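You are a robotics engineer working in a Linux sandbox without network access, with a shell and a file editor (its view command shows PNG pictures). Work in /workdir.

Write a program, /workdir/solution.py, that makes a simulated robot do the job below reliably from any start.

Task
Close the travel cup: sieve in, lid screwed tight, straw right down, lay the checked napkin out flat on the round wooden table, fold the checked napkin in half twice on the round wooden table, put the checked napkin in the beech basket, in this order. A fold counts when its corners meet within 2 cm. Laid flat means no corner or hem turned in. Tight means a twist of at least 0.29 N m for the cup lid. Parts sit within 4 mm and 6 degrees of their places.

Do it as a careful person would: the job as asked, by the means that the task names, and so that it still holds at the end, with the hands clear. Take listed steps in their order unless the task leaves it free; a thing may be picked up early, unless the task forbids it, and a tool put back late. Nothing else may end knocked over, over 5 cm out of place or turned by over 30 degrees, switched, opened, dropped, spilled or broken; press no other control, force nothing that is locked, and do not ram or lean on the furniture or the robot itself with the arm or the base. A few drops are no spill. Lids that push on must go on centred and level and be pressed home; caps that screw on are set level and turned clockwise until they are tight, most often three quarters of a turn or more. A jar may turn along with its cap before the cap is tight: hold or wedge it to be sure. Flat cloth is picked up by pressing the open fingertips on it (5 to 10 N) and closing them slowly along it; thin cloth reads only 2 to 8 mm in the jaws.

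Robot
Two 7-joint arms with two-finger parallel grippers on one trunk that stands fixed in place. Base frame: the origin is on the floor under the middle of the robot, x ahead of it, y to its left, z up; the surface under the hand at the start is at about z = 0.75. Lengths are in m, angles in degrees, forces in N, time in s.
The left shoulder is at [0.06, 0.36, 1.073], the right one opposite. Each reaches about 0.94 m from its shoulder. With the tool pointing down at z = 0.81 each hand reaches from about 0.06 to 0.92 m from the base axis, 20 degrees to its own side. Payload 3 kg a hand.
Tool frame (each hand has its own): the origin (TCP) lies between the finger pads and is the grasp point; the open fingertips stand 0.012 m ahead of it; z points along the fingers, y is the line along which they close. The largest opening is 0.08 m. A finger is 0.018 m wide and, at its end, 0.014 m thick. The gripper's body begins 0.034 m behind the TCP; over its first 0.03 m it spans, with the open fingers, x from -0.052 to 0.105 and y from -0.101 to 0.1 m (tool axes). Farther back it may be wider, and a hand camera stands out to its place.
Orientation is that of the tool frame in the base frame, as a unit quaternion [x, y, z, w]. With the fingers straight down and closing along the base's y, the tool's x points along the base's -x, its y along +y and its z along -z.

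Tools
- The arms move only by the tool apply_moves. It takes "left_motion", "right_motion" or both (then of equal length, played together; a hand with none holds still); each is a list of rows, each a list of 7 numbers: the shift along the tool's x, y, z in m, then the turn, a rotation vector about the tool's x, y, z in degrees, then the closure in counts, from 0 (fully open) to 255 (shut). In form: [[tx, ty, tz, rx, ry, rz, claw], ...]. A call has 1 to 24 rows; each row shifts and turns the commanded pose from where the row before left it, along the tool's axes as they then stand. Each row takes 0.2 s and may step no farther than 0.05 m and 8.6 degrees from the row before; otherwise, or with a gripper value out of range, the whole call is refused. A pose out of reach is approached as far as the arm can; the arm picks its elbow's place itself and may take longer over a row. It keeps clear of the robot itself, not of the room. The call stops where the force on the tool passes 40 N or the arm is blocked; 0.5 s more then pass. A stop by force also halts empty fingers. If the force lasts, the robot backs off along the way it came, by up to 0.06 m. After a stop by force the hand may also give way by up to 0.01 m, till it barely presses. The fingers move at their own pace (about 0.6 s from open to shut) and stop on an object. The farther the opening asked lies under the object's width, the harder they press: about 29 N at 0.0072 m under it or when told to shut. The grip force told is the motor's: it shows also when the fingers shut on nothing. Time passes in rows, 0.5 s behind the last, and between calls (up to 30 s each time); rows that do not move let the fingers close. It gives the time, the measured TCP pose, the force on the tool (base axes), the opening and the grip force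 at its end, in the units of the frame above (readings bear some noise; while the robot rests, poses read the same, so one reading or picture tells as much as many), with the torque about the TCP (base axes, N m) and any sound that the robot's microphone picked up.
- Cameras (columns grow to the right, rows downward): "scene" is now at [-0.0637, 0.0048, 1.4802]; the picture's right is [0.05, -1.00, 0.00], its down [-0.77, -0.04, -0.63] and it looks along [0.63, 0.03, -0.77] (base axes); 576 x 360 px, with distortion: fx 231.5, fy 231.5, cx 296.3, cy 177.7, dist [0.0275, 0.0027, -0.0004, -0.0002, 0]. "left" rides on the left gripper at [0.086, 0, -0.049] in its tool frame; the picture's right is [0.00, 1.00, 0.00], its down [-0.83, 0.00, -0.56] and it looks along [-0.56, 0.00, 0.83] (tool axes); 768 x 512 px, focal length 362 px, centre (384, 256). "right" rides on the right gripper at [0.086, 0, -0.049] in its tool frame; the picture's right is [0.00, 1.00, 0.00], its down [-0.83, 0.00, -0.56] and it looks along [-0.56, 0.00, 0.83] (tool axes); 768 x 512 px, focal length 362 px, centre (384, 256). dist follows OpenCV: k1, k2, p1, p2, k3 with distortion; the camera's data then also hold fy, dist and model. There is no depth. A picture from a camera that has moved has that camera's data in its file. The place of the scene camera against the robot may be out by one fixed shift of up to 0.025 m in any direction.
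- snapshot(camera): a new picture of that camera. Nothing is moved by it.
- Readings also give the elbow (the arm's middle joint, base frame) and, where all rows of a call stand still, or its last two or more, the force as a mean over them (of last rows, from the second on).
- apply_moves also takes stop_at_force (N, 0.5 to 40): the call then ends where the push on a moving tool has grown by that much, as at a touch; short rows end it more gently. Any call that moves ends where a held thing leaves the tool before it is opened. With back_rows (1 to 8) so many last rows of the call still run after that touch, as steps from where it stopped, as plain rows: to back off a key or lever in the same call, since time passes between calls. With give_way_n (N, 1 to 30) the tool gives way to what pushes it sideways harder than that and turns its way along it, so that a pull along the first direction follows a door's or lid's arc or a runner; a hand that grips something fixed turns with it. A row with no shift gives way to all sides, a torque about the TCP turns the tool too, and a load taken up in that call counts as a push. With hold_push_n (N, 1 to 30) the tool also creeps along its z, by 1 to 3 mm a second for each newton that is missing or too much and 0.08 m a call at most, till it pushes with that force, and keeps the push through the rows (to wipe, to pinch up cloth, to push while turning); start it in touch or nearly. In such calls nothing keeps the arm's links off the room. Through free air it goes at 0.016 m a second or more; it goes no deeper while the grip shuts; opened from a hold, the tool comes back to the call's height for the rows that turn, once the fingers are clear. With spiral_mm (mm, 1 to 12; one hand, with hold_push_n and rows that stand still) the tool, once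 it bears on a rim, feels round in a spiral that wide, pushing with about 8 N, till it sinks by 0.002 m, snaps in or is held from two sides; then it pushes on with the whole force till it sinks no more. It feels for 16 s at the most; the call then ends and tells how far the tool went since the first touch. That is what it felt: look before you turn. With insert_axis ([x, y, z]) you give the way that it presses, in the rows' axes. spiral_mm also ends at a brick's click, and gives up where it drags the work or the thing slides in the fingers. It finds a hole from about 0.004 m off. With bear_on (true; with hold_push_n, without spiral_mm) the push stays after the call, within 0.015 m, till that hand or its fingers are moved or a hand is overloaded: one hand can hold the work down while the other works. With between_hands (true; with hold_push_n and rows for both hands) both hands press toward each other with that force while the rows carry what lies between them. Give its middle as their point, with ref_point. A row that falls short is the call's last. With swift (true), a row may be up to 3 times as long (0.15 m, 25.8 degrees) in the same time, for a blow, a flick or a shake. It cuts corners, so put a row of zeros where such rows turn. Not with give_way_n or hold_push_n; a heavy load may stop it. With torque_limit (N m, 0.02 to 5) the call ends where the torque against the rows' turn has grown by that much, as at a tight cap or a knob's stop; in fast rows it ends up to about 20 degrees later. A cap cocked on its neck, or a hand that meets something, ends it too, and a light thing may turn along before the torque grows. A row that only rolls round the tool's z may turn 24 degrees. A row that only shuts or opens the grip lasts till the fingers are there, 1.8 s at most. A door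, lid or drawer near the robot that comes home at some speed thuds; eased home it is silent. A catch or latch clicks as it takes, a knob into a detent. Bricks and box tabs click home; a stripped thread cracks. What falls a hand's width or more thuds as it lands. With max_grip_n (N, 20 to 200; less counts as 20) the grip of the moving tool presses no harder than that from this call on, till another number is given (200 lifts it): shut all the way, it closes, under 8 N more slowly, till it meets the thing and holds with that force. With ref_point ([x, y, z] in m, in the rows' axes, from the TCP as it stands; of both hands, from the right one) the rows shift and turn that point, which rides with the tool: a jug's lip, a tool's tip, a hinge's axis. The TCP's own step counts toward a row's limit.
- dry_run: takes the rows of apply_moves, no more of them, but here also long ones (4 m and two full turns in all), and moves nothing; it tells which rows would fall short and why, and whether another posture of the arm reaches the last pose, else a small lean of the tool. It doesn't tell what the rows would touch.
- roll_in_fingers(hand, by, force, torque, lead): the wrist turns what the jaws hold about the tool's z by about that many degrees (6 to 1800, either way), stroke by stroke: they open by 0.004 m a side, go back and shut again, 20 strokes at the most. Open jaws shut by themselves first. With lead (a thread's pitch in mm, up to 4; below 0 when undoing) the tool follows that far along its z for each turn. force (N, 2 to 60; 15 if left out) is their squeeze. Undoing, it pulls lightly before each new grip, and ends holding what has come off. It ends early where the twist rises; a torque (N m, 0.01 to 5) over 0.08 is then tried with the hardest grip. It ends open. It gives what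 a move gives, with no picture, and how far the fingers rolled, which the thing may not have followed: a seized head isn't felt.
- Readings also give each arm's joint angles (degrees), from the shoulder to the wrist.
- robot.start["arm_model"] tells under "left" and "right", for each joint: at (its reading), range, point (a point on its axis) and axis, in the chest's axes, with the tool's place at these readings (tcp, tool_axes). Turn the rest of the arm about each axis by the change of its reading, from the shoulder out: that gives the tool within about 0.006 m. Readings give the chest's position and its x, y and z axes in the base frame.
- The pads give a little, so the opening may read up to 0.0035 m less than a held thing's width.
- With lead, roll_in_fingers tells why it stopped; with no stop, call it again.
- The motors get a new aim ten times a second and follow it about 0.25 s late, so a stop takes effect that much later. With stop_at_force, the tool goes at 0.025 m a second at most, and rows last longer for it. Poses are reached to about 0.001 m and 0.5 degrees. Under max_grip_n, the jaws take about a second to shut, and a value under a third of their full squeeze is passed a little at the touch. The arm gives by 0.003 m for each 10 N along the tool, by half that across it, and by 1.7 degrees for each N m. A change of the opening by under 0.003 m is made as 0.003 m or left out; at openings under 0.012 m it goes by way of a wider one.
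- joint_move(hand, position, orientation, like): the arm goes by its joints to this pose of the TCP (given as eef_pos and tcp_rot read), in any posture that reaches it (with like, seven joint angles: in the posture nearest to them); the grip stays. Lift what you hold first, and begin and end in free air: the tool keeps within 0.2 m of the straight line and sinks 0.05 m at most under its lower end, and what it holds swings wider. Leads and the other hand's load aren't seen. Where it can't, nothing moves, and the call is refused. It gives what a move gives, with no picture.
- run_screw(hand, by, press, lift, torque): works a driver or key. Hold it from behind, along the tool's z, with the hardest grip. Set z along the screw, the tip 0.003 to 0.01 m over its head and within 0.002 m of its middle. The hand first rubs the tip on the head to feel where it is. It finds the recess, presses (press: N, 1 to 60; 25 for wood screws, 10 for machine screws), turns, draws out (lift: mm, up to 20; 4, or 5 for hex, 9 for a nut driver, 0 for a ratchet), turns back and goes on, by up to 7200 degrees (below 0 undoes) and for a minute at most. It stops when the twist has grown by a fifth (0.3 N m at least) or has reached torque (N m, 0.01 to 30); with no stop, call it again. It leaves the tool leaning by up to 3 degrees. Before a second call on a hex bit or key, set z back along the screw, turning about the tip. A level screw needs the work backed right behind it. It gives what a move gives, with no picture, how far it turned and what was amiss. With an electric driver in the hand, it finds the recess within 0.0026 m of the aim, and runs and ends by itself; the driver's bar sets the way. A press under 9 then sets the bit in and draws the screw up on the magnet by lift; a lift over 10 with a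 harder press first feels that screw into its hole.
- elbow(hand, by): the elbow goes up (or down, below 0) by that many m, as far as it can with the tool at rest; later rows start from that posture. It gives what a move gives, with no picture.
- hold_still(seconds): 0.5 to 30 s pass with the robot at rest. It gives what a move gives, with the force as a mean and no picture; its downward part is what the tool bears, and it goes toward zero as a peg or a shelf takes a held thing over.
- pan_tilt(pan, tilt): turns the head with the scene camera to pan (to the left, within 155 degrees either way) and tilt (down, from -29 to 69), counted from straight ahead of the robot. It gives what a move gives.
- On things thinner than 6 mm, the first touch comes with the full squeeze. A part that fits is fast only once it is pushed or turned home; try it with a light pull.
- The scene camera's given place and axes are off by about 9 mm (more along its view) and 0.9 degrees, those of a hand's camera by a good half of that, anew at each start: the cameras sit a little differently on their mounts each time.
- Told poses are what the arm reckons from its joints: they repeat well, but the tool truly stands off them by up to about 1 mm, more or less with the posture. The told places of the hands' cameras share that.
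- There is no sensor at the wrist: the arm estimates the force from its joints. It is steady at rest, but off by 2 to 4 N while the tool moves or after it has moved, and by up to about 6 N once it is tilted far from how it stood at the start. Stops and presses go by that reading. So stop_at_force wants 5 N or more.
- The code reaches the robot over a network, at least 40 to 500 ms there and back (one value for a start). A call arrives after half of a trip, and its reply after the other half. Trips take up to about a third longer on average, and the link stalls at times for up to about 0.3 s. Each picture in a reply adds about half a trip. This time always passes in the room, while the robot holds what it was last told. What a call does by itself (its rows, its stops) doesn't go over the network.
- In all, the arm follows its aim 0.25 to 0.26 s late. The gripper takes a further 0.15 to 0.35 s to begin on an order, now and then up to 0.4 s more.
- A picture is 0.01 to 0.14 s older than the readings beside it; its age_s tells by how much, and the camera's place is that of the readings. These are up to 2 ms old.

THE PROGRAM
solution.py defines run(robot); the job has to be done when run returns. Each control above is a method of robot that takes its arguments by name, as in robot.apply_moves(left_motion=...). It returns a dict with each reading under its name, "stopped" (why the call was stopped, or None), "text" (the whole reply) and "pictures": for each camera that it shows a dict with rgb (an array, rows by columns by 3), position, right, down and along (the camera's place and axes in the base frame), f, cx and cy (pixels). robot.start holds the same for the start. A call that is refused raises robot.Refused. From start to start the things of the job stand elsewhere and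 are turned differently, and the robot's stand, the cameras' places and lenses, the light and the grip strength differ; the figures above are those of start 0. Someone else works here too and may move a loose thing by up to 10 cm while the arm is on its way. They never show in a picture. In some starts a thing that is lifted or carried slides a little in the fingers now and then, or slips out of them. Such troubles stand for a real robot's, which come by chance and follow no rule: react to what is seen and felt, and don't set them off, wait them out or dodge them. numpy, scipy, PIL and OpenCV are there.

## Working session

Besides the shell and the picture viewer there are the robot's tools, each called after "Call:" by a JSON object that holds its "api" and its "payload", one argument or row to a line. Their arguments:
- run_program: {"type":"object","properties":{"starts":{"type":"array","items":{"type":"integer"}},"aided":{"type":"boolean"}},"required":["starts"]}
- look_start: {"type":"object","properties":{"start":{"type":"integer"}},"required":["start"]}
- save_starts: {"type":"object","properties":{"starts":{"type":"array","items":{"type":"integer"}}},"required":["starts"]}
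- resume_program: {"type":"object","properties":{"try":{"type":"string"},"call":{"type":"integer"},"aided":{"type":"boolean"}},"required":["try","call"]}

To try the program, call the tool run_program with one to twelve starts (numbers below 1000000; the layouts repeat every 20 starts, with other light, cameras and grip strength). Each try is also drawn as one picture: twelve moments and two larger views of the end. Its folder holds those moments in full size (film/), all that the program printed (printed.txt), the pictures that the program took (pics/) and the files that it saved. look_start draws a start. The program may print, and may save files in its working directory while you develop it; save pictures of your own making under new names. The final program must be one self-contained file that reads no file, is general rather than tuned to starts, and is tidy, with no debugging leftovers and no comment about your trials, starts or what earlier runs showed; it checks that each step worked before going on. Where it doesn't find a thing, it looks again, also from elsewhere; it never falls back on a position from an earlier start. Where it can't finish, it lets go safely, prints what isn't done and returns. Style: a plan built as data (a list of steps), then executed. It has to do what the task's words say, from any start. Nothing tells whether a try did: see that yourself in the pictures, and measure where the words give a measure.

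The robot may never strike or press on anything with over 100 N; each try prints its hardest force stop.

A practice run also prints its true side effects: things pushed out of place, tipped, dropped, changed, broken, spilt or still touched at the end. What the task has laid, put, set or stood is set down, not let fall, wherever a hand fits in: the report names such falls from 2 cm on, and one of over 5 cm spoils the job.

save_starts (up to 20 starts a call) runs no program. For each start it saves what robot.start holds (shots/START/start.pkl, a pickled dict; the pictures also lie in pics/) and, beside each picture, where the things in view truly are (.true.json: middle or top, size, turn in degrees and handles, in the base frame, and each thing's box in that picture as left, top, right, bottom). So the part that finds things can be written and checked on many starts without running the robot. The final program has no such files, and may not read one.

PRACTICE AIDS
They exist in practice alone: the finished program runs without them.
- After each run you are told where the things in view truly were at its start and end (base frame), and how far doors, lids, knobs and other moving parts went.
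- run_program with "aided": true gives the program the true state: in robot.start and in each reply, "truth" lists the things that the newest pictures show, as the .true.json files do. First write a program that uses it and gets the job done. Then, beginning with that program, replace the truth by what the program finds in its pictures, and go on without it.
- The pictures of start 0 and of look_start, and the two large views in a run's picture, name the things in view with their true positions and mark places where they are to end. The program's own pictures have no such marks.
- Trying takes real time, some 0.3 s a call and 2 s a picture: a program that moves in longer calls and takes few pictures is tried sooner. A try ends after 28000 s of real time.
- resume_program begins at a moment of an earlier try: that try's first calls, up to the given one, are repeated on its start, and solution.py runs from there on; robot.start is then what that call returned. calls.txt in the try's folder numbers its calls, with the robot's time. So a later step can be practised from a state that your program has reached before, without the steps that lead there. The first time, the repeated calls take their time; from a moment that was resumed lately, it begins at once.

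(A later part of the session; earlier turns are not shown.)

```bash
cd /workdir; cat src/f_scene.py src/g_cup.py
```

```text
# ---------------------------------------------------------------- the scene

class Scene:
    """What the robot knows of the things on the table, and how it gets about between them and looks at them."""

    def __init__(self, arms):
        self.arms = arms
        self.mounts = {hand: np.zeros(6) for hand in HANDS}
        self.poses = {}
        self.in_cup = ["cup"]
        self.napkin_place = None

    def place(self, name):
        return self.poses[name][:3].copy()

    def view(self, hand):
        picture = self.arms.robot.snapshot(camera=hand)["pictures"][hand]
        return View(picture, self.mounts[hand], self.arms.bodies(hand)[-4:])

    def view_from(self, hand, waypoint):
        self.travel(hand, within_reach(hand, waypoint), dict(rows=2))
        return self.view(hand)

    def bodies(self):
        """The rigid things as convex bodies."""
        solids = {"cup": circles((0.031, 0.02), (0.028, -CUP_HEIGHT), count=18),
                  "sieve": circles((0.027, 0.0), (0.027, -SIEVE_HEIGHT), count=18),
                  "lid": circles((0.008, LID_HEIGHT - LID_SKIRT), (0.031, 0.0), (0.031, -LID_SKIRT), count=18),
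                  "straw": circles((0.004, 0.0), (0.004, -STRAW_LENGTH), count=4),
                  "block": circles((0.018, 0.0), (0.018, -0.04), count=8),
                  "tray": SHAPES["tray"].points * [1.01, 1.01, 1],
                  "basket": SHAPES["basket"].points * [1.015, 1.015, 1]}
        return {name: placed(solid, self.poses[name]) for name, solid in solids.items() if name in self.poses}

    def obstacles(self, *but):
        """Points spread over the rigid things, leaving out those named."""
        points = [np.array([[0.0, 0.0, -1.0]])]
        for name, body in self.bodies().items():
            if name in TURNS and name not in but:
                rim = body[body[:, 2] > body[:, 2].max() - 0.001]
                points.append(hull(rim, rim[:, :2], 80)[0])
            elif name not in but:
                ring = len(body) // (3 if name == "lid" else 2)
                levels = int(np.ptp(body[:, 2]) / 0.012) + 2
                top, bottom = body[-2 * ring:-ring], body[-ring:]
                points += [body, *np.linspace(top, bottom, levels), *np.linspace(top, top.mean(0), 3)]
        return np.vstack(points)

    def outside(self, name, points):
        """How far the points lie outside the rim of the tray or the basket, seen from above; below zero inside it."""
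        pose, half = self.poses[name], SHAPES[name].points[:, :2].max(0)
        beyond = np.abs((points - pose[:3]) @ np.stack([unit(pose[5]), unit(pose[5] + 90)], 1)) - half + 0.01
        return box_distance(beyond) - 0.01

    def free(self, points, overhang=0.0):
        """How far the points of the table's top lie from the tray, the basket and the table's edge."""
        edge = TABLE_RADIUS - 0.012 + overhang - length((points - self.place("table"))[..., :2])
        return np.min([edge, self.outside("tray", points), self.outside("basket", points)], 0)

    def travel(self, hand, waypoint, *then, **options):
        """Take an empty hand to a waypoint: up as far as the things in the way ask, across, and down."""
        arms = self.arms
        other = arms.bodies(HANDS[hand == "left"]).reshape(-1, 3)
        points, start = np.vstack([self.obstacles(), other]), arms.aim[hand]
        goal = arms.waypoint(arms.advanced(hand, start, waypoint))
        for height in (0.84, 0.90, 0.98, 1.05):
            way = [dict(z=max(start[2], height)), dict(goal, z=max(goal["to"][2], height))]
            across = [aim for aim in arms.paths({hand: way}, 0.02, 5)[hand] if aim[2] > min(way[0]["z"], way[1]["z"]) - 1e-6]
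            if min(clearance(points, arms.waypoint(aim)) for aim in across) > 0.02:
                break
        arms.go(hand, *way, goal, *then, **options)

    def first_glance(self):
        """Rough places of the cup and the napkin from the head's camera."""
        for attempt, pan in enumerate((None, 0, -30, 30)):
            if attempt:
                self.arms.move({hand: [dict(PARK[hand], to=(0.4, 0.5 * SIDE[hand], 1.15))] for hand in HANDS})
                self.arms.state = self.arms.robot.pan_tilt(pan=pan, tilt=50)
            view = View(self.arms.robot.snapshot(camera="scene")["pictures"]["scene"])
            cup, napkin = blob(view, teal, 0.06, TABLE + 0.06), blob(view, green, 0.05, TABLE + 0.015)
            if cup is not None and napkin is not None:
                return cup, napkin
        raise Failed("the cup or the napkin is not to be seen")

    def calibrated_views(self, hand, sights):
        """Look from all these places and learn from the pictures how the hand's camera sits."""
        self.mounts[hand] = np.zeros(6)
        views = [self.view_from(hand, dict(sight, jaws=OPEN)) for sight in sights]
        pads = self.arms.place(hand) + PAD_PLACES @ self.arms.axes(hand).T
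        self.mounts[hand], features = calibrate(views[::-1], pads)
        if features < 100:
            raise Failed(f"the {hand} camera finds too little to go by")
        return [View(view.picture, self.mounts[hand], view.fingers) for view in views]

    def survey(self):
        cup, napkin = self.first_glance()
        cup, napkin, between = at(cup, TABLE + 0.05), at(napkin, TABLE), at(0.7 * cup + 0.3 * napkin, TABLE + 0.04)
        self.napkin_place, self.poses = napkin, {}
        self.travel("left", PARK["left"])
        views = self.calibrated_views("right", [
            looking_at(between, 0.32, 120), looking_at(cup, 0.31, 190, -15), looking_at(between, 0.36, 200, 20),
            looking_at(cup + 0.1 * UP, 0.30, 215), looking_at(cup, 0.32, 270), looking_at(between, 0.33, 345, -10),
            looking_at(napkin, 0.36, 300), looking_at(napkin + (0.05, -0.08, 0), 0.42, 180, 24)])
        self.travel("right", PARK["right"])
        self.calibrated_views("left", [
            looking_at(cup, 0.33, 170, 0), looking_at(cup, 0.31, 125, -25), looking_at(cup, 0.32, 90, -10),
            looking_at(cup, 0.38, 55, -15), looking_at(cup + (0, 0.06, 0), 0.33, 10, -5)])
        self.travel("left", PARK["left"])
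        for name in STANDING:
            found = find(views, name, *((napkin, 0.5) if name in ("basket", "table") else (cup, 0.2)))
            if found.support.max() >= 0.55:
                self.note(name, found.pose)

    def is_known(self):
        return all(name in self.poses for name in STANDING)

    def note(self, name, pose):
        """Record where a thing is, and with it whatever it holds or is held by."""
        self.poses[name] = pose
        if name in self.in_cup:
            for part in self.in_cup:
                self.poses[part][:2] = pose[:2]
        elif name == "straw":
            self.poses["block"] = np.r_[at(pose, TRAY_FLOOR + 0.04), 0, 0, 0]

    def refind(self, views, name, reach=0.12, needed=0.55):
        """Bring a thing's pose up to date; returns whether the views show it."""
        found = find(views, name, self.place(name), reach, self.place(name)[2])
        if found.support.min() >= needed:
            self.note(name, found.pose)
        return found.support.min() >= needed

    def watch(self, view, name):
        """Look for a thing anew if the view shows its place and it no longer stands there."""
        pose, shape = self.poses[name], SHAPES[name]
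        if view.shows(view.pixels(placed(shape.points, pose))).mean() > 0.6:
            if fit([view], shape, pose, [0.001, 0.001, 0, 0, 0, 0.3], (3, 2)).support[0] < 0.4:
                self.refind([view], name, needed=0.8)

# ---------------------------------------------------------------- the cup's steps

# How far under its top a part is gripped, the opening before and the width after, the force, and the azimuth liked.
Grip = namedtuple("Grip", "depth opening width force azimuth")
GRIPS = {"sieve": Grip(-0.003, 0.07, 0.045, 20, 320), "lid": Grip(0.005, OPEN, 0.060, 200, 335),
         "straw": Grip(0.019, 0.04, 0.0074, 20, 270)}
SEATED = {"sieve": TRAY_FLOOR + 0.135, "lid": TRAY_FLOOR + 0.142, "straw": TRAY_FLOOR + 0.194}
CUP_WIDTH, CUP_WAIST, THREAD_PITCH = 0.052, TRAY_FLOOR + 0.064, 0.004
TIGHT = 0.5  # N m; what the task asks and the readings' error on top


class CupWork:
    """Puts the cup together with the right hand; the left one holds it against the turning and watches the straw."""

    def __init__(self, arms, scene):
        self.arms, self.scene = arms, scene
        self.held, self.taken_from, self.side, self.twist = None, None, None, 0.0
        self.cup_home = None

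    # -- picking up

    def room(self, name, grasp):
        """How near the hand comes to the other things on its way down to a grasp."""
        obstacles = self.scene.obstacles(name, *(["block"] if name == "straw" else []))
        return min(clearance(obstacles, dict(grasp, to=grasp["to"] + z * UP)) for z in np.arange(0, 0.2, 0.025))

    def grasp(self, name):
        """The waypoint for gripping a part that keeps the hand clearest of the other things.

        The hand leans only about the line along which it closes, so that the part stays upright.
        """
        grip, grasps = GRIPS[name], []
        place = self.scene.place(name) - grip.depth * UP
        for lean, azimuth in itertools.product((0, -12, 12), range(105, 380, 5)):
            pose = reaching("right", place + 0.05 * UP, azimuth, unit(azimuth), 0.004, lean * unit(azimuth))
            if length(pose["lean"]) < 30 and spare_reach("right", pose) >= 0.004:
                grasps.append(dict(pose, to=place, jaws=grip.opening))
        if not grasps:
            raise Failed(f"the {name} is out of reach")
        return max(grasps, key=lambda grasp: min(self.room(name, grasp), 0.008) - 2e-4 * length(grasp["lean"])
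                   - 1e-5 * abs(grasp["azimuth"] - grip.azimuth))

    def search(self, name):
        """Look for a part from farther off and from other sides."""
        for distance, azimuth, lean in ((0.30, 190, 0), (0.34, 280, 0), (0.45, 160, 20)):
            view = self.scene.view_from("right", looking_at(self.scene.place(name), distance, azimuth, lean))
            if self.scene.refind([view], name, 0.16):
                return
        raise Failed(f"the {name} is not to be seen standing")

    def hover(self, name):
        """Bring the open right hand over a thing and see just where it stands."""
        scene = self.scene
        for _ in range(4):
            before = scene.place(name)
            over = dict(to=before, azimuth=335, lean=LEVEL, jaws=OPEN) if name in scene.in_cup else self.grasp(name)
            view = scene.view_from("right", dict(over, z=max(0.96, before[2] + 0.04)))
            if not scene.refind([view], name):
                self.search(name)
            elif length(scene.place(name) - before) < 0.012:
                for other in {"sieve", "lid", scene.in_cup[-1]} - {name, *scene.in_cup[:-1]}:
                    scene.refind([view], other, needed=0.8)
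                return
        raise Failed(f"the {name} does not stay in one place")

    def expect(self, name):
        """Make sure that a part still stands where it was last seen."""
        view, place = self.scene.view("right"), self.scene.place(name)
        if name == "straw" and not view.shows(view.pixels(place)):
            found = trace([view], "straw shaft", place)
        else:
            found = find([view], name, place, 0.01, place[2])
        if found.support[0] < (0.33 if name == "lid" else 0.5) or length((found.pose[:3] - place)[:2]) > 0.006:
            raise Failed(f"the {name} has moved")

    def holds(self, name):
        return abs(self.arms.width("right") - GRIPS[name].width) < 0.003

    def pick(self, name):
        arms = self.arms
        self.hover(name)
        if self.room(name, self.grasp(name)) < 0.002 and name != "straw":
            self.make_room()
            self.hover(name)
        grasp = self.grasp(name)
        self.scene.travel("right", dict(grasp, z=self.scene.place(name)[2] + 0.025), dict(rows=2))
        self.expect(name)
        arms.go("right", grasp, dict(rows=2), stop_at_force=7)
        self.expect(name)
        arms.go("right", dict(jaws=0), max_grip_n=GRIPS[name].force)
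        if not self.holds(name):
            raise Failed(f"the {name} does not sit right in the jaws")
        self.held, self.taken_from = name, grasp
        self.carry(dict(by=0.045 * UP), step=0.015)

    def carry(self, *way, **options):
        self.arms.go("right", *way, dict(rows=2), **options)
        if not self.holds(self.held):
            raise Failed(f"the {self.held} has slipped out")

    def lower(self, z, force=7):
        """Lower the right hand gently toward a height; returns whether it touched on the way."""
        stop = self.arms.feel({"right": [dict(z=z)]}, step=0.01, stop_at_force=force)
        if not self.holds(self.held):
            raise Failed(f"the {self.held} has slipped out")
        return bool(stop)

    def release(self):
        self.arms.go("right", dict(jaws=GRIPS[self.held].opening))
        self.held = None
        self.arms.go("right", dict(z=max(0.97, self.arms.aim["right"][2] + 0.06)), dict(rows=2))

    # -- the sieve and the lid

    def seat(self, name):
        """Set a part on top of the cup."""
        arms, scene, base = self.arms, self.scene, self.scene.in_cup[-1]
        self.pick(name)
        aside = -0.06 * unit(self.taken_from["azimuth"])
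        height, touches = 1.0, 0
        for _ in range(10):
            self.carry(dict(z=height), dict(to=at(scene.place(base) + aside, height)))
            view = scene.view("right")
            part, support = trace([view], name, arms.place("right") + GRIPS[name].depth * UP, 1.5)
            if support[0] < 0.5 or not scene.refind([view], base, 0.15):
                height = 1.1 if height < 1.05 else 1.02
                continue
            if length(part[3:5]) > 3.5:
                self.carry(dict(lean=arms.aim["right"][4:6] + (part[4], -part[3])))
                continue
            hang = arms.place("right") - part[:3] + 0.001 * np.sqrt(touches) * unit(137 * touches)
            seat, height, touches = at(scene.place(base), SEATED[name]) + hang, 1.0, touches + 1
            self.carry(dict(to=seat + 0.06 * UP), dict(to=seat + 0.036 * UP))
            if self.lower(seat[2] - 0.012) and arms.place("right")[2] < seat[2] + 0.007:
                scene.poses[name][:3] = seat - hang
                return self.release()
        raise Failed(f"the {name} does not go onto the cup")

    def is_seated(self, name):
        scene = self.scene
        if not scene.refind([view := scene.view("right")], name):
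            return False
        found = trace([view], name, scene.place(name), 1.5)
        if length(found.pose[3:5]) > 5 or length((found.pose[:3] - scene.place("cup"))[:2]) > 0.008:
            return False
        scene.in_cup.append(name)
        return True

    def from_side(self, back, z):
        """The waypoint of the left hand, lying level and facing the cup, that far back from it."""
        return dict(to=at(self.scene.place("cup") - back * unit(self.side), z), azimuth=self.side,
                    lean=90 * unit(self.side))

    def side_door(self):
        """The waypoint by which the left hand gets into and out of lying level."""
        return dict(to=at(self.scene.place("cup") + (-0.14, 0.26, 0), 1.0), azimuth=60, lean=85 * unit(60), jaws=OPEN)

    def hold_cup(self, z):
        """Take the cup from the side with the left hand, while the right one watches it from above."""
        arms, top = self.arms, self.scene.in_cup[-1]
        self.hover(top)
        obstacles, entering, room = self.scene.obstacles("tray", *self.scene.in_cup), self.side is None, {}
        for self.side in (-10, -25, -40, -55):
            room[self.side] = min(0.01, *(clearance(obstacles, self.from_side(back, z)) for back in (0, 0.04, 0.08)))
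        self.side = max(room, key=room.get)
        arms.go("right", dict(to=at(self.scene.place(top), 0.96), azimuth=self.side + 360))
        arms.go("left", *[self.side_door()] * entering, self.from_side(0.15, 0.9))
        for back, options in ((0.11, {}), (0.06, {}), (0.0, dict(stop_at_force=7))):
            self.expect(top)
            arms.go("left", self.from_side(back, z), **options)
        self.expect(top)
        arms.go("left", dict(jaws=0), max_grip_n=200)
        if abs(arms.width("left") - CUP_WIDTH) > 0.004:
            raise Failed("the cup does not sit right in the jaws")
        self.scene.refind([self.scene.view("right")], top, 0.02)

    def shift_cup(self, toward=None):
        """Move the held cup a little on the tray: toward a place, or else away from the other things."""
        scene = self.scene
        shifts = circles(*((radius, 0) for radius in np.linspace(0, 0.033, 8)))
        spots = scene.place("cup") + shifts
        gaps = length((scene.obstacles("tray", *scene.in_cup) - spots[:, None])[..., :2]).min(1)
        worth = gaps if toward is None else 2 * np.minimum(gaps, 0.04) - length(spots - toward)
        shift = shifts[np.argmax(worth - 10 * np.maximum(scene.outside("tray", spots) + 0.034, 0))]
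        self.arms.go("left", dict(by=0.003 * UP), dict(by=shift), dict(by=-0.003 * UP), dict(rows=2), step=0.008)
        scene.note("cup", scene.poses["cup"] + np.r_[shift, 0, 0, 0])

    def make_room(self):
        """Move the cup out of the way till its lid is on."""
        self.hold_cup(CUP_WAIST + 0.012)
        self.cup_home = self.scene.place("cup") if self.cup_home is None else self.cup_home
        self.shift_cup()
        self.leave_cup()
        self.park_left()

    def leave_cup(self):
        """Open the left hand and draw it back to where it sees the lid's spout."""
        if self.side is not None and self.arms.place("left")[2] < 0.88:
            self.arms.go("left", dict(jaws=OPEN))
            self.arms.go("left", dict(by=-0.08 * unit(self.side)), step=0.012)
            self.arms.go("left", dict(by=-0.06 * unit(self.side), z=0.935))

    def park_left(self):
        if self.side is not None:
            self.arms.go("left", dict(self.side_door(), z=1.02), PARK["left"])
            self.side = None

    def tighten(self):
        """Turn on by small steps and take the twist from both hands at rest; returns whether it is enough."""
        for _ in range(7):
            self.arms.feel({"right": [dict(turn=-0.7), dict(rows=3)]})
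            self.twist = abs(self.arms.state["right_ft_torque"][2] - self.arms.state["left_ft_torque"][2]) / 2
            if self.twist >= TIGHT:
                return True
        return False

    def screw_lid(self):
        arms, stroke, self.twist = self.arms, 60, 0.0
        self.hold_cup(CUP_WAIST)
        place, drop = self.scene.place("lid") - GRIPS["lid"].depth * UP, THREAD_PITCH * stroke / 360 * UP
        for turned in range(10):
            arms.go("right", dict(azimuth=self.side + 390, lean=LEVEL, jaws=OPEN))
            arms.go("right", dict(to=place - min(turned, 4) * drop))
            arms.go("right", dict(jaws=0), max_grip_n=200)
            stop = arms.feel({"right": [dict(turn=-stroke, by=-drop)]}, turn=3, torque_limit=0.4)
            tight = stop and self.tighten()
            arms.go("right", dict(jaws=OPEN))
            if tight:
                break
        arms.go("right", dict(z=0.98))
        if self.cup_home is not None:
            self.shift_cup(self.cup_home)
        self.leave_cup()
        self.scene.poses["lid"][2] = SEATED["lid"] - 0.003

    def is_lid_tight(self):
        return self.twist >= TIGHT and self.scene.refind([self.scene.view("right")], "lid")

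    # -- the straw

    def straw_tip(self, near):
        """Where the held straw's tip is, if both cameras show it; each is set right by how it sees the lid."""
        scene, views = self.scene, {hand: self.scene.view(hand) for hand in HANDS}
        before = scene.place("lid")
        if not scene.refind([views["right"]], "lid"):
            raise Failed("the cup is not to be seen")
        if length(scene.place("lid") - before) > 0.012:
            return None
        for view in views.values():
            view.position = view.position + scene.place("lid") - trace([view], "lid", scene.place("lid")).pose[:3]
        views["left"].shades[orange] = views["left"].shade(standout)  # from the side, a glint can take its colour away
        places = np.vstack([grid(near + z * UP, 0.03, 0.0015) for z in np.arange(-0.014, 0.009, 0.002)])
        tip = straw_end(views.values(), places, normed(self.arms.place("right") - places))
        found = fit(views.values(), SHAPES["straw tip"], np.r_[tip, 0, 0, 0], [0.003, 0.003, 0.003, 1, 1, 0])
        return found.pose[:3] if found.support.min() >= 0.5 else None

    def aim_straw(self, hang, gap):
        """Bring the straw upright with its tip that far over the spout; returns the way from the tip to the hand."""
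        arms, tip = self.arms, None
        for looks in range(8):
            spout = self.scene.place("lid") + (LID_HEIGHT - LID_SKIRT) * UP
            if tip is None:
                arms.move({"left": [self.from_side(0.14 + 0.015 * (looks % 2), 0.935 - 0.015 * (looks % 3)), dict(rows=2)],
                           "right": [dict(to=spout + gap * UP + hang), dict(rows=2)]})
            tip = self.straw_tip(arms.place("right") - hang)
            if tip is None:
                continue
            hang, miss = arms.place("right") - tip, at(self.scene.place("lid"), spout[2] + gap) - tip
            if length(hang[:2]) > 0.007:
                self.carry(dict(lean=arms.aim["right"][4:6] + np.degrees(hang[:2] / hang[2]), by=miss - at(hang)))
                hang = length(hang) * UP
            elif length(miss[:2]) > 0.0007 + 0.00015 * looks:
                self.carry(dict(by=miss))
            else:
                return hang
        raise Failed("the straw cannot be brought over the spout")

    def insert_straw(self):
        arms, scene, gap = self.arms, self.scene, 0.024
        self.pick("straw")
        hang, away = (STRAW_LENGTH - GRIPS["straw"].depth) * UP, at(scene.place("straw") - scene.place("lid"))
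        spout = scene.place("lid")[2] + LID_HEIGHT - LID_SKIRT
        self.carry(dict(to=at(scene.place("lid") + 0.07 * normed(away), spout + gap) + hang), step=0.025)
        for _ in range(4):
            hang = self.aim_straw(hang, gap)
            bottom = SEATED["straw"] - STRAW_LENGTH + hang[2]
            if not self.lower(spout - 0.012 + hang[2], 5):
                self.expect("lid")
                if self.lower(bottom - 0.012, 8) and arms.place("right")[2] < bottom + 0.006:
                    scene.poses["straw"][:3] = at(scene.place("lid"), SEATED["straw"])
                    return self.release()
            self.carry(dict(z=spout + gap + hang[2]), step=0.015)
        raise Failed("the straw does not go down")

    def is_straw_down(self):
        found = find([self.scene.view("right")], "straw", self.scene.place("lid"), 0.03, SEATED["straw"])
        if found.support[0] < 0.6 or length((found.pose[:3] - self.scene.place("lid"))[:2]) > 0.005:
            return False
        self.scene.in_cup.append("straw")
        self.park_left()
        return True

    def let_go(self):
        """Put a held part back where it came from and clear the hands."""
        arms, high = self.arms, 1.1 if self.held == "straw" else 1.0
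        if self.held and self.holds(self.held):
            home = dict(self.taken_from, jaws=0)
            arms.go("right", dict(z=high), dict(home, to=at(home["to"], high)), dict(home, by=0.05 * UP))
            arms.feel({"right": [dict(home, by=-0.003 * UP)]}, stop_at_force=7)
        self.held = None
        arms.feel({"right": [dict(jaws=OPEN), dict(rows=3), dict(z=max(arms.aim["right"][2], 0.98))]})
        self.leave_cup()
```

```bash
cd /workdir; sed -n 268,290p src/h_cloth.py; cat tmp/base.py tmp/top.py tmp/dg1.py tmp/fz1.py; cat tools/says.sh tools/L.sh
```

```text
        self.scoop({hand: corner.tip + self.CORNER_INSET * unit(inward - 90 * SIDE[hand])}, unit(inward), self.CORNER_SPAN)

    def drape(self):
        """Lift the held hem till the napkin hangs free, then lay it down from its far hem toward the robot."""
        arms, azimuth, half = self.arms, self.azimuth, HALF - self.CORNER_INSET
        middle, start, now = self.between_hands()
        top = (self.lane(-0.06), TABLE + 0.37, azimuth)
        self.carry((middle, HELD, start, now), (middle, TABLE + 0.05, start, min(now, half - 0.012)),
                   (self.lane(-0.07), TABLE + 0.17, azimuth, half - 0.012), (*top, half - 0.012), step=0.03)
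        arms.feel(self.carrying([(*top, half - 0.012), (*top, half + 0.002)], 0.025), stop_at_force=5)
        half, far = self.between_hands()[2] - 0.002, 0.17
        while spare_reach("left", reaching("left", self.lane(far, half, TABLE + 0.31), 90)) < 0.003:
            far -= 0.005
        curve = [(self.lane(far - back), TABLE + height, azimuth, half) for back, height in self.LAYING]
        self.carry((*top, half), curve[0], step=0.03)
        arms.each(HANDS, dict(rows=3))
        self.carry(*curve)
        arms.each(HANDS, dict(jaws=0.06, by=-0.025 * unit(azimuth), rows=5), dict(rows=1), dict(z=TABLE + 0.06), step=0.01)
        self.lift_off()

    def flatten(self):
        self.choose_lane()
        if self.loose_corner is not None or len({corner.white_hems % 2 for corner in self.open_corners(self.look())}) < 2:
exec(open('/workdir/tmp/chk1.py').read().split("def o"+"ne")[0])
mm=lambda v:str(np.round(np.array(v,float)*1000,1).tolist()).replace(' ','')
"""top.py RUN cols size(m) start:call,... -> rectified top views (far is up) in tmp/m.png"""
exec(open('/workdir/tmp/base.py').read())
run,cols,size=sys.argv[1],int(sys.argv[2]),float(sys.argv[3]); N=int(1560/cols); ims=[]
for a in sys.argv[4:]:
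    k,c=a.split(':'); d=f'/workdir/runs/{run}_start{k}' if '_' not in k else f'/workdir/runs/{k}'; S=snaps(d)
    try: M=pickle.load(open(sorted(glob.glob(d+'/state_flat*')+glob.glob(d+'/state_once*'))[0],'rb'))['scene']['mounts']
    except IndexError: M={h:np.zeros(6) for h in HANDS}
    for x in c.split(','):
        t,_,i=x.partition('@'); m=[s for s in S if (s['call']==int(x) if x.isdigit() else t in s['tag'])]
        for s in (m if not i else m[int(i):][:1]):
            v,J=view_of(s,M); nk=next((y for y in s['truth'] if 'napkin' in y['name']),None)
            if nk is None: continue
            c0=np.array(nk['centre']); g=np.linspace(size/2,-size/2,N); P=np.stack([*np.meshgrid(c0[0]+g,c0[1]+g,indexing='ij'),np.full((N,N),.752)],-1)
            px=v.pixels(P).astype(np.float32); im=cv2.remap(cv2.imread(s['file']),px[...,0],px[...,1],cv2.INTER_CUBIC)
            for nm,p in zip('ABCD',T(s)):
                q=(int((c0[1]+size/2-p[1])/size*N),int((c0[0]+size/2-p[0])/size*N)); cv2.circle(im,q,2,(0,0,255),-1); cv2.putText(im,nm,(q[0]+3,q[1]+14),0,.5,(255,0,0),2)
            cv2.putText(im,f"{k} #{s['call']} {nk['lies_open']}",(4,16),0,.55,(0,255,255),2); ims.append(im)
while len(ims)%cols: ims.append(ims[0]*0)
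cv2.imwrite('/workdir/tmp/m.png',np.vstack([np.hstack(ims[i:i+cols]) for i in range(0,len(ims),cols)]))
exec(open('/workdir/tmp/base.py').read())
ims=[]
for d in sorted(sum([glob.glob(f'/workdir/runs/{r}_start*') for r in sys.argv[1:]],[])):
    S=[s for s in snaps(d) if 'is_flat' in s['tag']]
    if not S: continue
    s=S[0]; M=pickle.load(open(sorted(glob.glob(d+'/state_flat*'))[0],'rb'))['scene']['mounts']; v,J=view_of(s,M); t=T(s); row=[]
    for i in (3,2):
        N=128; size=.07; c0=t[i]+.015*normed(t.mean(0)-t[i]); g=np.linspace(size/2,-size/2,N); P=np.stack([*np.meshgrid(c0[0]+g,c0[1]+g,indexing='ij'),np.full((N,N),.752)],-1)
        px=v.pixels(P).astype(np.float32); im=cv2.remap(cv2.imread(s['file']),px[...,0],px[...,1],cv2.INTER_CUBIC)
        cv2.circle(im,(int((c0[1]+size/2-t[i][1])/size*N),int((c0[0]+size/2-t[i][0])/size*N)),1,(0,0,255),-1)
        cv2.putText(im,(d.split('/')[-1].replace('start','')[1:]+' ' if i==3 else '')+f"z{R(t[i][2]-.75)}",(2,122),0,.42,(0,255,255),1); row.append(im)
    ims.append(np.hstack(row))
while len(ims)%6: ims.append(ims[0]*0)
cv2.imwrite('/workdir/tmp/m.png',np.vstack([np.hstack(ims[i:i+6]) for i in range(0,len(ims),6)]))
exec(open('/workdir/tmp/base.py').read())
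def one(d):
    S=snaps(d); out=[]
    st=pickle.load(open(sorted(glob.glob(d+'/state_flat*'))[0],'rb')); sc=Scene(None); sc.__dict__.update(st['scene'])
    for i,s in enumerate(S):
        if 'is_flat' in s['tag'] and 'is_flat' not in (S[i+1]['tag'] if i+1<len(S) else ''):
            x=next(x for x in s['truth'] if 'napkin' in x['name'])
            if x['lies_open']<.8: continue
            try:
                v,J=view_of(s,sc.mounts); v.fingers=list(fingers(s,'right')); n=Napkin(v,T(s).mean(0),sc.bodies().values()); q=n.quad(0); t=T(s)
                tips=np.array([c.tip for c in n.corners() if c.doubt<.6]).reshape(-1,3); g=[length(tips-c).min(initial=1) for c in q]; sd=length(q-np.roll(q,1,0))
                ok=max(g)<.0135 and n.checks>=98 and sd.min()>.315
                out.append(f"{d[-11:]} #{s['call']} {ok} open{x['lies_open']} top{x['top_z']} gaps{R(g)} checks{n.checks} sides{R(sd)} true{R(length(t-np.roll(t,1,0)))}".replace(', ',','))
            except Exception as e: out.append(d[-11:]+repr(e)[:50])
    return out
if __name__=='__main__':
    with Pool(2) as p: print('\n'.join(sum(p.map(one,sorted(sum([glob.glob(f'/workdir/runs/{r}_start*') for r in sys.argv[1:]],[]))),[])))
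#!/bin/bash
for d in /workdir/runs/$1_start*; do echo "== ${d##*start}: $(grep -h '^SAY\|^HEMS\|^SIDES' $d/log.txt | sed 's/^SAY //; s/^SIDES /S/; s/^HEMS \(\[[^]]*\]\).*/h\1/' | tail -n +2 | tr '\n' ' ' | cut -c1-${2:-900})"; done
#!/bin/bash
# L.sh RUN start from to [width] [q]
grep -v '^  ' /workdir/runs/$1_start$2/log.txt | sed 's/<_run_code.*main//; s/<_run_code[<_a-z]*//' | awk -v a=$3 -v b=$4 '/^#/{n=substr($1,2)+0} n>=a&&n<=b' | if [ -n "$6" ]; then cat; else sed 's/ q\[[-0-9,]*\]//g'; fi | cut -c1-${5:-200}
```

```bash
cd /workdir; tools/L.sh 042 1 1 80 200 | cut -c1-200 | sed -n 20,85p; ls runs/042_start1 | head -40
```

```text
#20 t42 travel<calibrated_views<survey l[591,-154,1056] F[-1,0,0] T-0.08 w0.0799 g0 
#21 PIC left calibrated_views<survey cup[611,-141,814] sieve[708,-143,773] straw[711,-56,849] lid[611,-54,774]
#22 t45 travel<calibrated_views<survey l[556,-54,1003] F[-2,3,1] T-0.11 w0.0799 g0 
#23 PIC left calibrated_views<survey cup[611,-141,814] sieve[708,-143,773] straw[711,-56,849] lid[611,-54,774]
#24 t48 travel<calibrated_views<survey l[629,-83,1038] F[-1,0,0] T-0.11 w0.0799 g0 
#25 PIC left calibrated_views<survey cup[611,-141,814] sieve[708,-143,773] straw[711,-56,849] lid[611,-54,774]
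#26 t51 travel<calibrated_views<survey l[679,-39,1078] F[-1,-1,0] T-0.08 w0.0799 g0 
#27 PIC left calibrated_views<survey cup[611,-141,814] sieve[708,-143,773] straw[711,-56,849] lid[611,-54,774]
#28 t54 travel<calibrated_views<survey l[672,-81,1052] F[-1,2,0] T-0.13 w0.0799 g0 
#29 PIC left calibrated_views<survey cup[611,-141,814] sieve[708,-143,773] straw[711,-56,849] lid[611,-54,774]
#30 t61 travel<survey l[370,201,1080] F[-1,0,-2] T-0.12 w0.0799 g0 
STEP lay the napkin out flat 30
#31 t68 travel<look<flatten r[606,-366,1090] F[1,0,1] T0.03 w0.0799 g0 
#32 PIC right look<flatten [[650,-320,752],[642,-410,751],[563,-534,751],[457,-339,752]] 0.32 0.801
#33 t71 travel<land<slide r[463,-360,835] F[1,-1,3] T0.05 w0.0122 g0 
#34 t72 land<slide<draw_out r[463,-360,766] F[2,1,2] T0.01 w0.0122 g0 
#35 t74 land<slide<draw_out r[463,-361,763] F[0,1,7] T0.01 w0.0122 g0 
#36 t76 slide<draw_out<flatten r[436,-254,763] F[1,0,8] T-0.05 w0.0115 g0 
#37 t78 slide<draw_out<flatten r[435,-255,819] F[0,-1,0] T-0.06 w0.0115 g0 
#38 t81 travel<look<flatten r[606,-365,1090] F[2,2,1] T0.13 w0.0799 g0 
#39 PIC right look<flatten [[650,-324,751],[647,-406,751],[493,-532,751],[432,-235,752]] 0.43 0.802
#40 t84 travel<flatten r[528,-566,999] F[0,0,1] T0.01 w0.0799 g0 
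#41 t88 travel<land<take_up l[438,-252,835] F[-1,-1,0] T0.04 w0.04 g0 
#42 t89 land<take_up<scoop l[438,-252,766] F[-1,1,0] T-0.09 w0.04 g0 
#43 t90 land<take_up<scoop l[439,-252,765] F[-2,3,8] T-0.1 w0.0403 g1 
#44 t94 take_up<scoop<take_corner l[454,-262,765] F[-3,2,12] T-0.09 w0.0018 g18 
#45 t95 take_up<scoop<take_corner l[453,-261,775] F[0,0,1] T-0.14 w0.0018 g29 
#46 t97 travel<flatten r[514,-508,972] F[0,0,1] T0.04 w0.0799 g0 
#47 PIC right flatten [[650,-324,751],[647,-406,751],[485,-530,751],[456,-255,770]] 0.4 0.802
#48 t101 travel<land<take_up r[487,-508,833] F[1,0,2] T0.05 w0.04 g0 
#49 t103 land<take_up<scoop r[488,-508,767] F[2,0,3] T0.05 w0.04 g0 
#50 t104 land<take_up<scoop r[488,-508,763] F[1,1,6] T0.07 w0.04 g0 
#51 t107 take_up<scoop<take_corner r[500,-495,763] F[0,-1,13] T0.01 w0.0022 g18 
#52 t109 take_up<scoop<take_corner r[499,-495,777] F[3,1,2] T-0.07 w0.0022 g30 
#53 t113 drape<flatten l[488,-225,1121] F[1,0,-2] T0.0 w0.0018 g31 r[488,-506,1120] F[2,2,0] T0.08 w0.0022 g30 
#54 t114 drape<flatten l[488,-211,1120] F[-1,0,0] T-0.12 w0.0018 g30 r[488,-519,1120] F[1,1,0] T0.18 w0.0022 g30 
#55 t117 drape<flatten l[718,-212,1085] F[-2,0,-2] T0.02 w0.0018 g30 r[719,-518,1084] F[1,1,0] T0.02 w0.0022 g30 
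#56 t118 drape<flatten l[718,-212,1085] F[-2,0,-2] T-0.07 w0.0018 g30 r[718,-518,1084] F[1,0,1] T0.04 w0.0022 g30 
#57 t122 drape<flatten l[406,-213,785] F[1,2,1] T-0.16 w0.0018 g29 r[405,-518,784] F[1,1,1] T0.14 w0.0022 g30 
#58 t125 drape<flatten l[380,-213,810] F[1,0,-1] T-0.13 w0.0601 g0 r[381,-518,809] F[0,-1,1] T0.03 w0.0605 g0 
#59 t127 lift_off<drape<flatten l[352,-184,949] F[-1,1,0] T-0.07 w0.0601 g0 r[353,-546,949] F[0,2,0] T0.1 w0.0605 g0 
#60 t130 travel<keep_left_clear<look l[398,45,1000] F[-1,0,0] T-0.25 w0.0796 g0 
#61 t135 travel<look<flatten r[606,-366,1089] F[0,1,0] T0.13 w0.0799 g0 
#62 PIC right look<flatten [[722,-211,751],[668,-535,751],[379,-532,751],[387,-202,752]] 0.96 0.766
#63 t137 travel<look<flatten r[598,-367,1141] F[1,1,1] T0.18 w0.0799 g0 
#64 PIC right look<flatten [[722,-211,751],[668,-535,751],[379,-532,751],[387,-202,752]] 0.96 0.766
#65 t140 travel<land<slide r[679,-372,835] F[1,1,1] T0.06 w0.0799 g0 
#66 t142 land<slide<flatten r[679,-372,766] F[0,1,1] T-0.02 w0.0799 g0 
#67 t143 land<slide<flatten r[679,-372,763] F[-1,0,8] T-0.02 w0.0799 g0 
#68 t144 slide<flatten r[700,-365,763] F[-2,-1,9] T0.0 w0.0799 g0 
#69 t145 slide<flatten r[699,-366,818] F[2,1,0] T-0.05 w0.0799 g0 
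#70 t148 travel<look<is_flat r[605,-365,1091] F[3,0,2] T0.06 w0.0799 g0 
#71 PIC right look<is_flat [[728,-202,751],[684,-520,751],[401,-544,751],[395,-212,752]] 0.96 0.766
SAY FLAT 0.96 [552,-370]
SAY Could not lay the napkin out flat: it does not look right
#72 t150 let_go l[398,45,1000] F[-1,0,-1] T-0.09 w0.0497 g0 r[605,-365,1091] F[3,0,2] T0.04 w0.05 g0 
STEP lay the napkin out flat 72
#73 t153 travel<look<flatten r[606,-366,1091] F[3,0,2] T0.06 w0.0799 g0 
#74 PIC right look<flatten [[728,-202,751],[684,-520,751],[401,-544,751],[395,-212,752]] 0.96 0.766
#75 t156 travel<flatten r[528,-565,1000] F[2,0,3] T-0.01 w0.0799 g0 
#76 t159 travel<land<take_up l[410,-223,834] F[0,1,-1] T0.02 w0.0396 g0 
#77 t160 land<take_up<scoop l[410,-223,766] F[-1,0,0] T-0.12 w0.0396 g0 
#78 t162 land<take_up<scoop l[410,-223,764] F[-3,2,7] T-0.03 w0.04 g0 
#79 t165 take_up<scoop<take_corner l[427,-226,765] F[-4,2,12] T-0.13 w0.0018 g18 
#80 t166 take_up<scoop<take_corner l[427,-223,775] F[0,1,-2] T-0.15 w0.0014 g30 
calls.txt
film
film.png
log.txt
pics
printed.txt
snaps.jsonl
solution.py
state_find_0.pkl
state_flat_108.pkl
state_flat_143.pkl
state_flat_191.pkl
state_flat_228.pkl
state_flat_263.pkl
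state_flat_30.pkl
state_flat_300.pkl
state_flat_337.pkl
state_flat_373.pkl
state_flat_72.pkl
```

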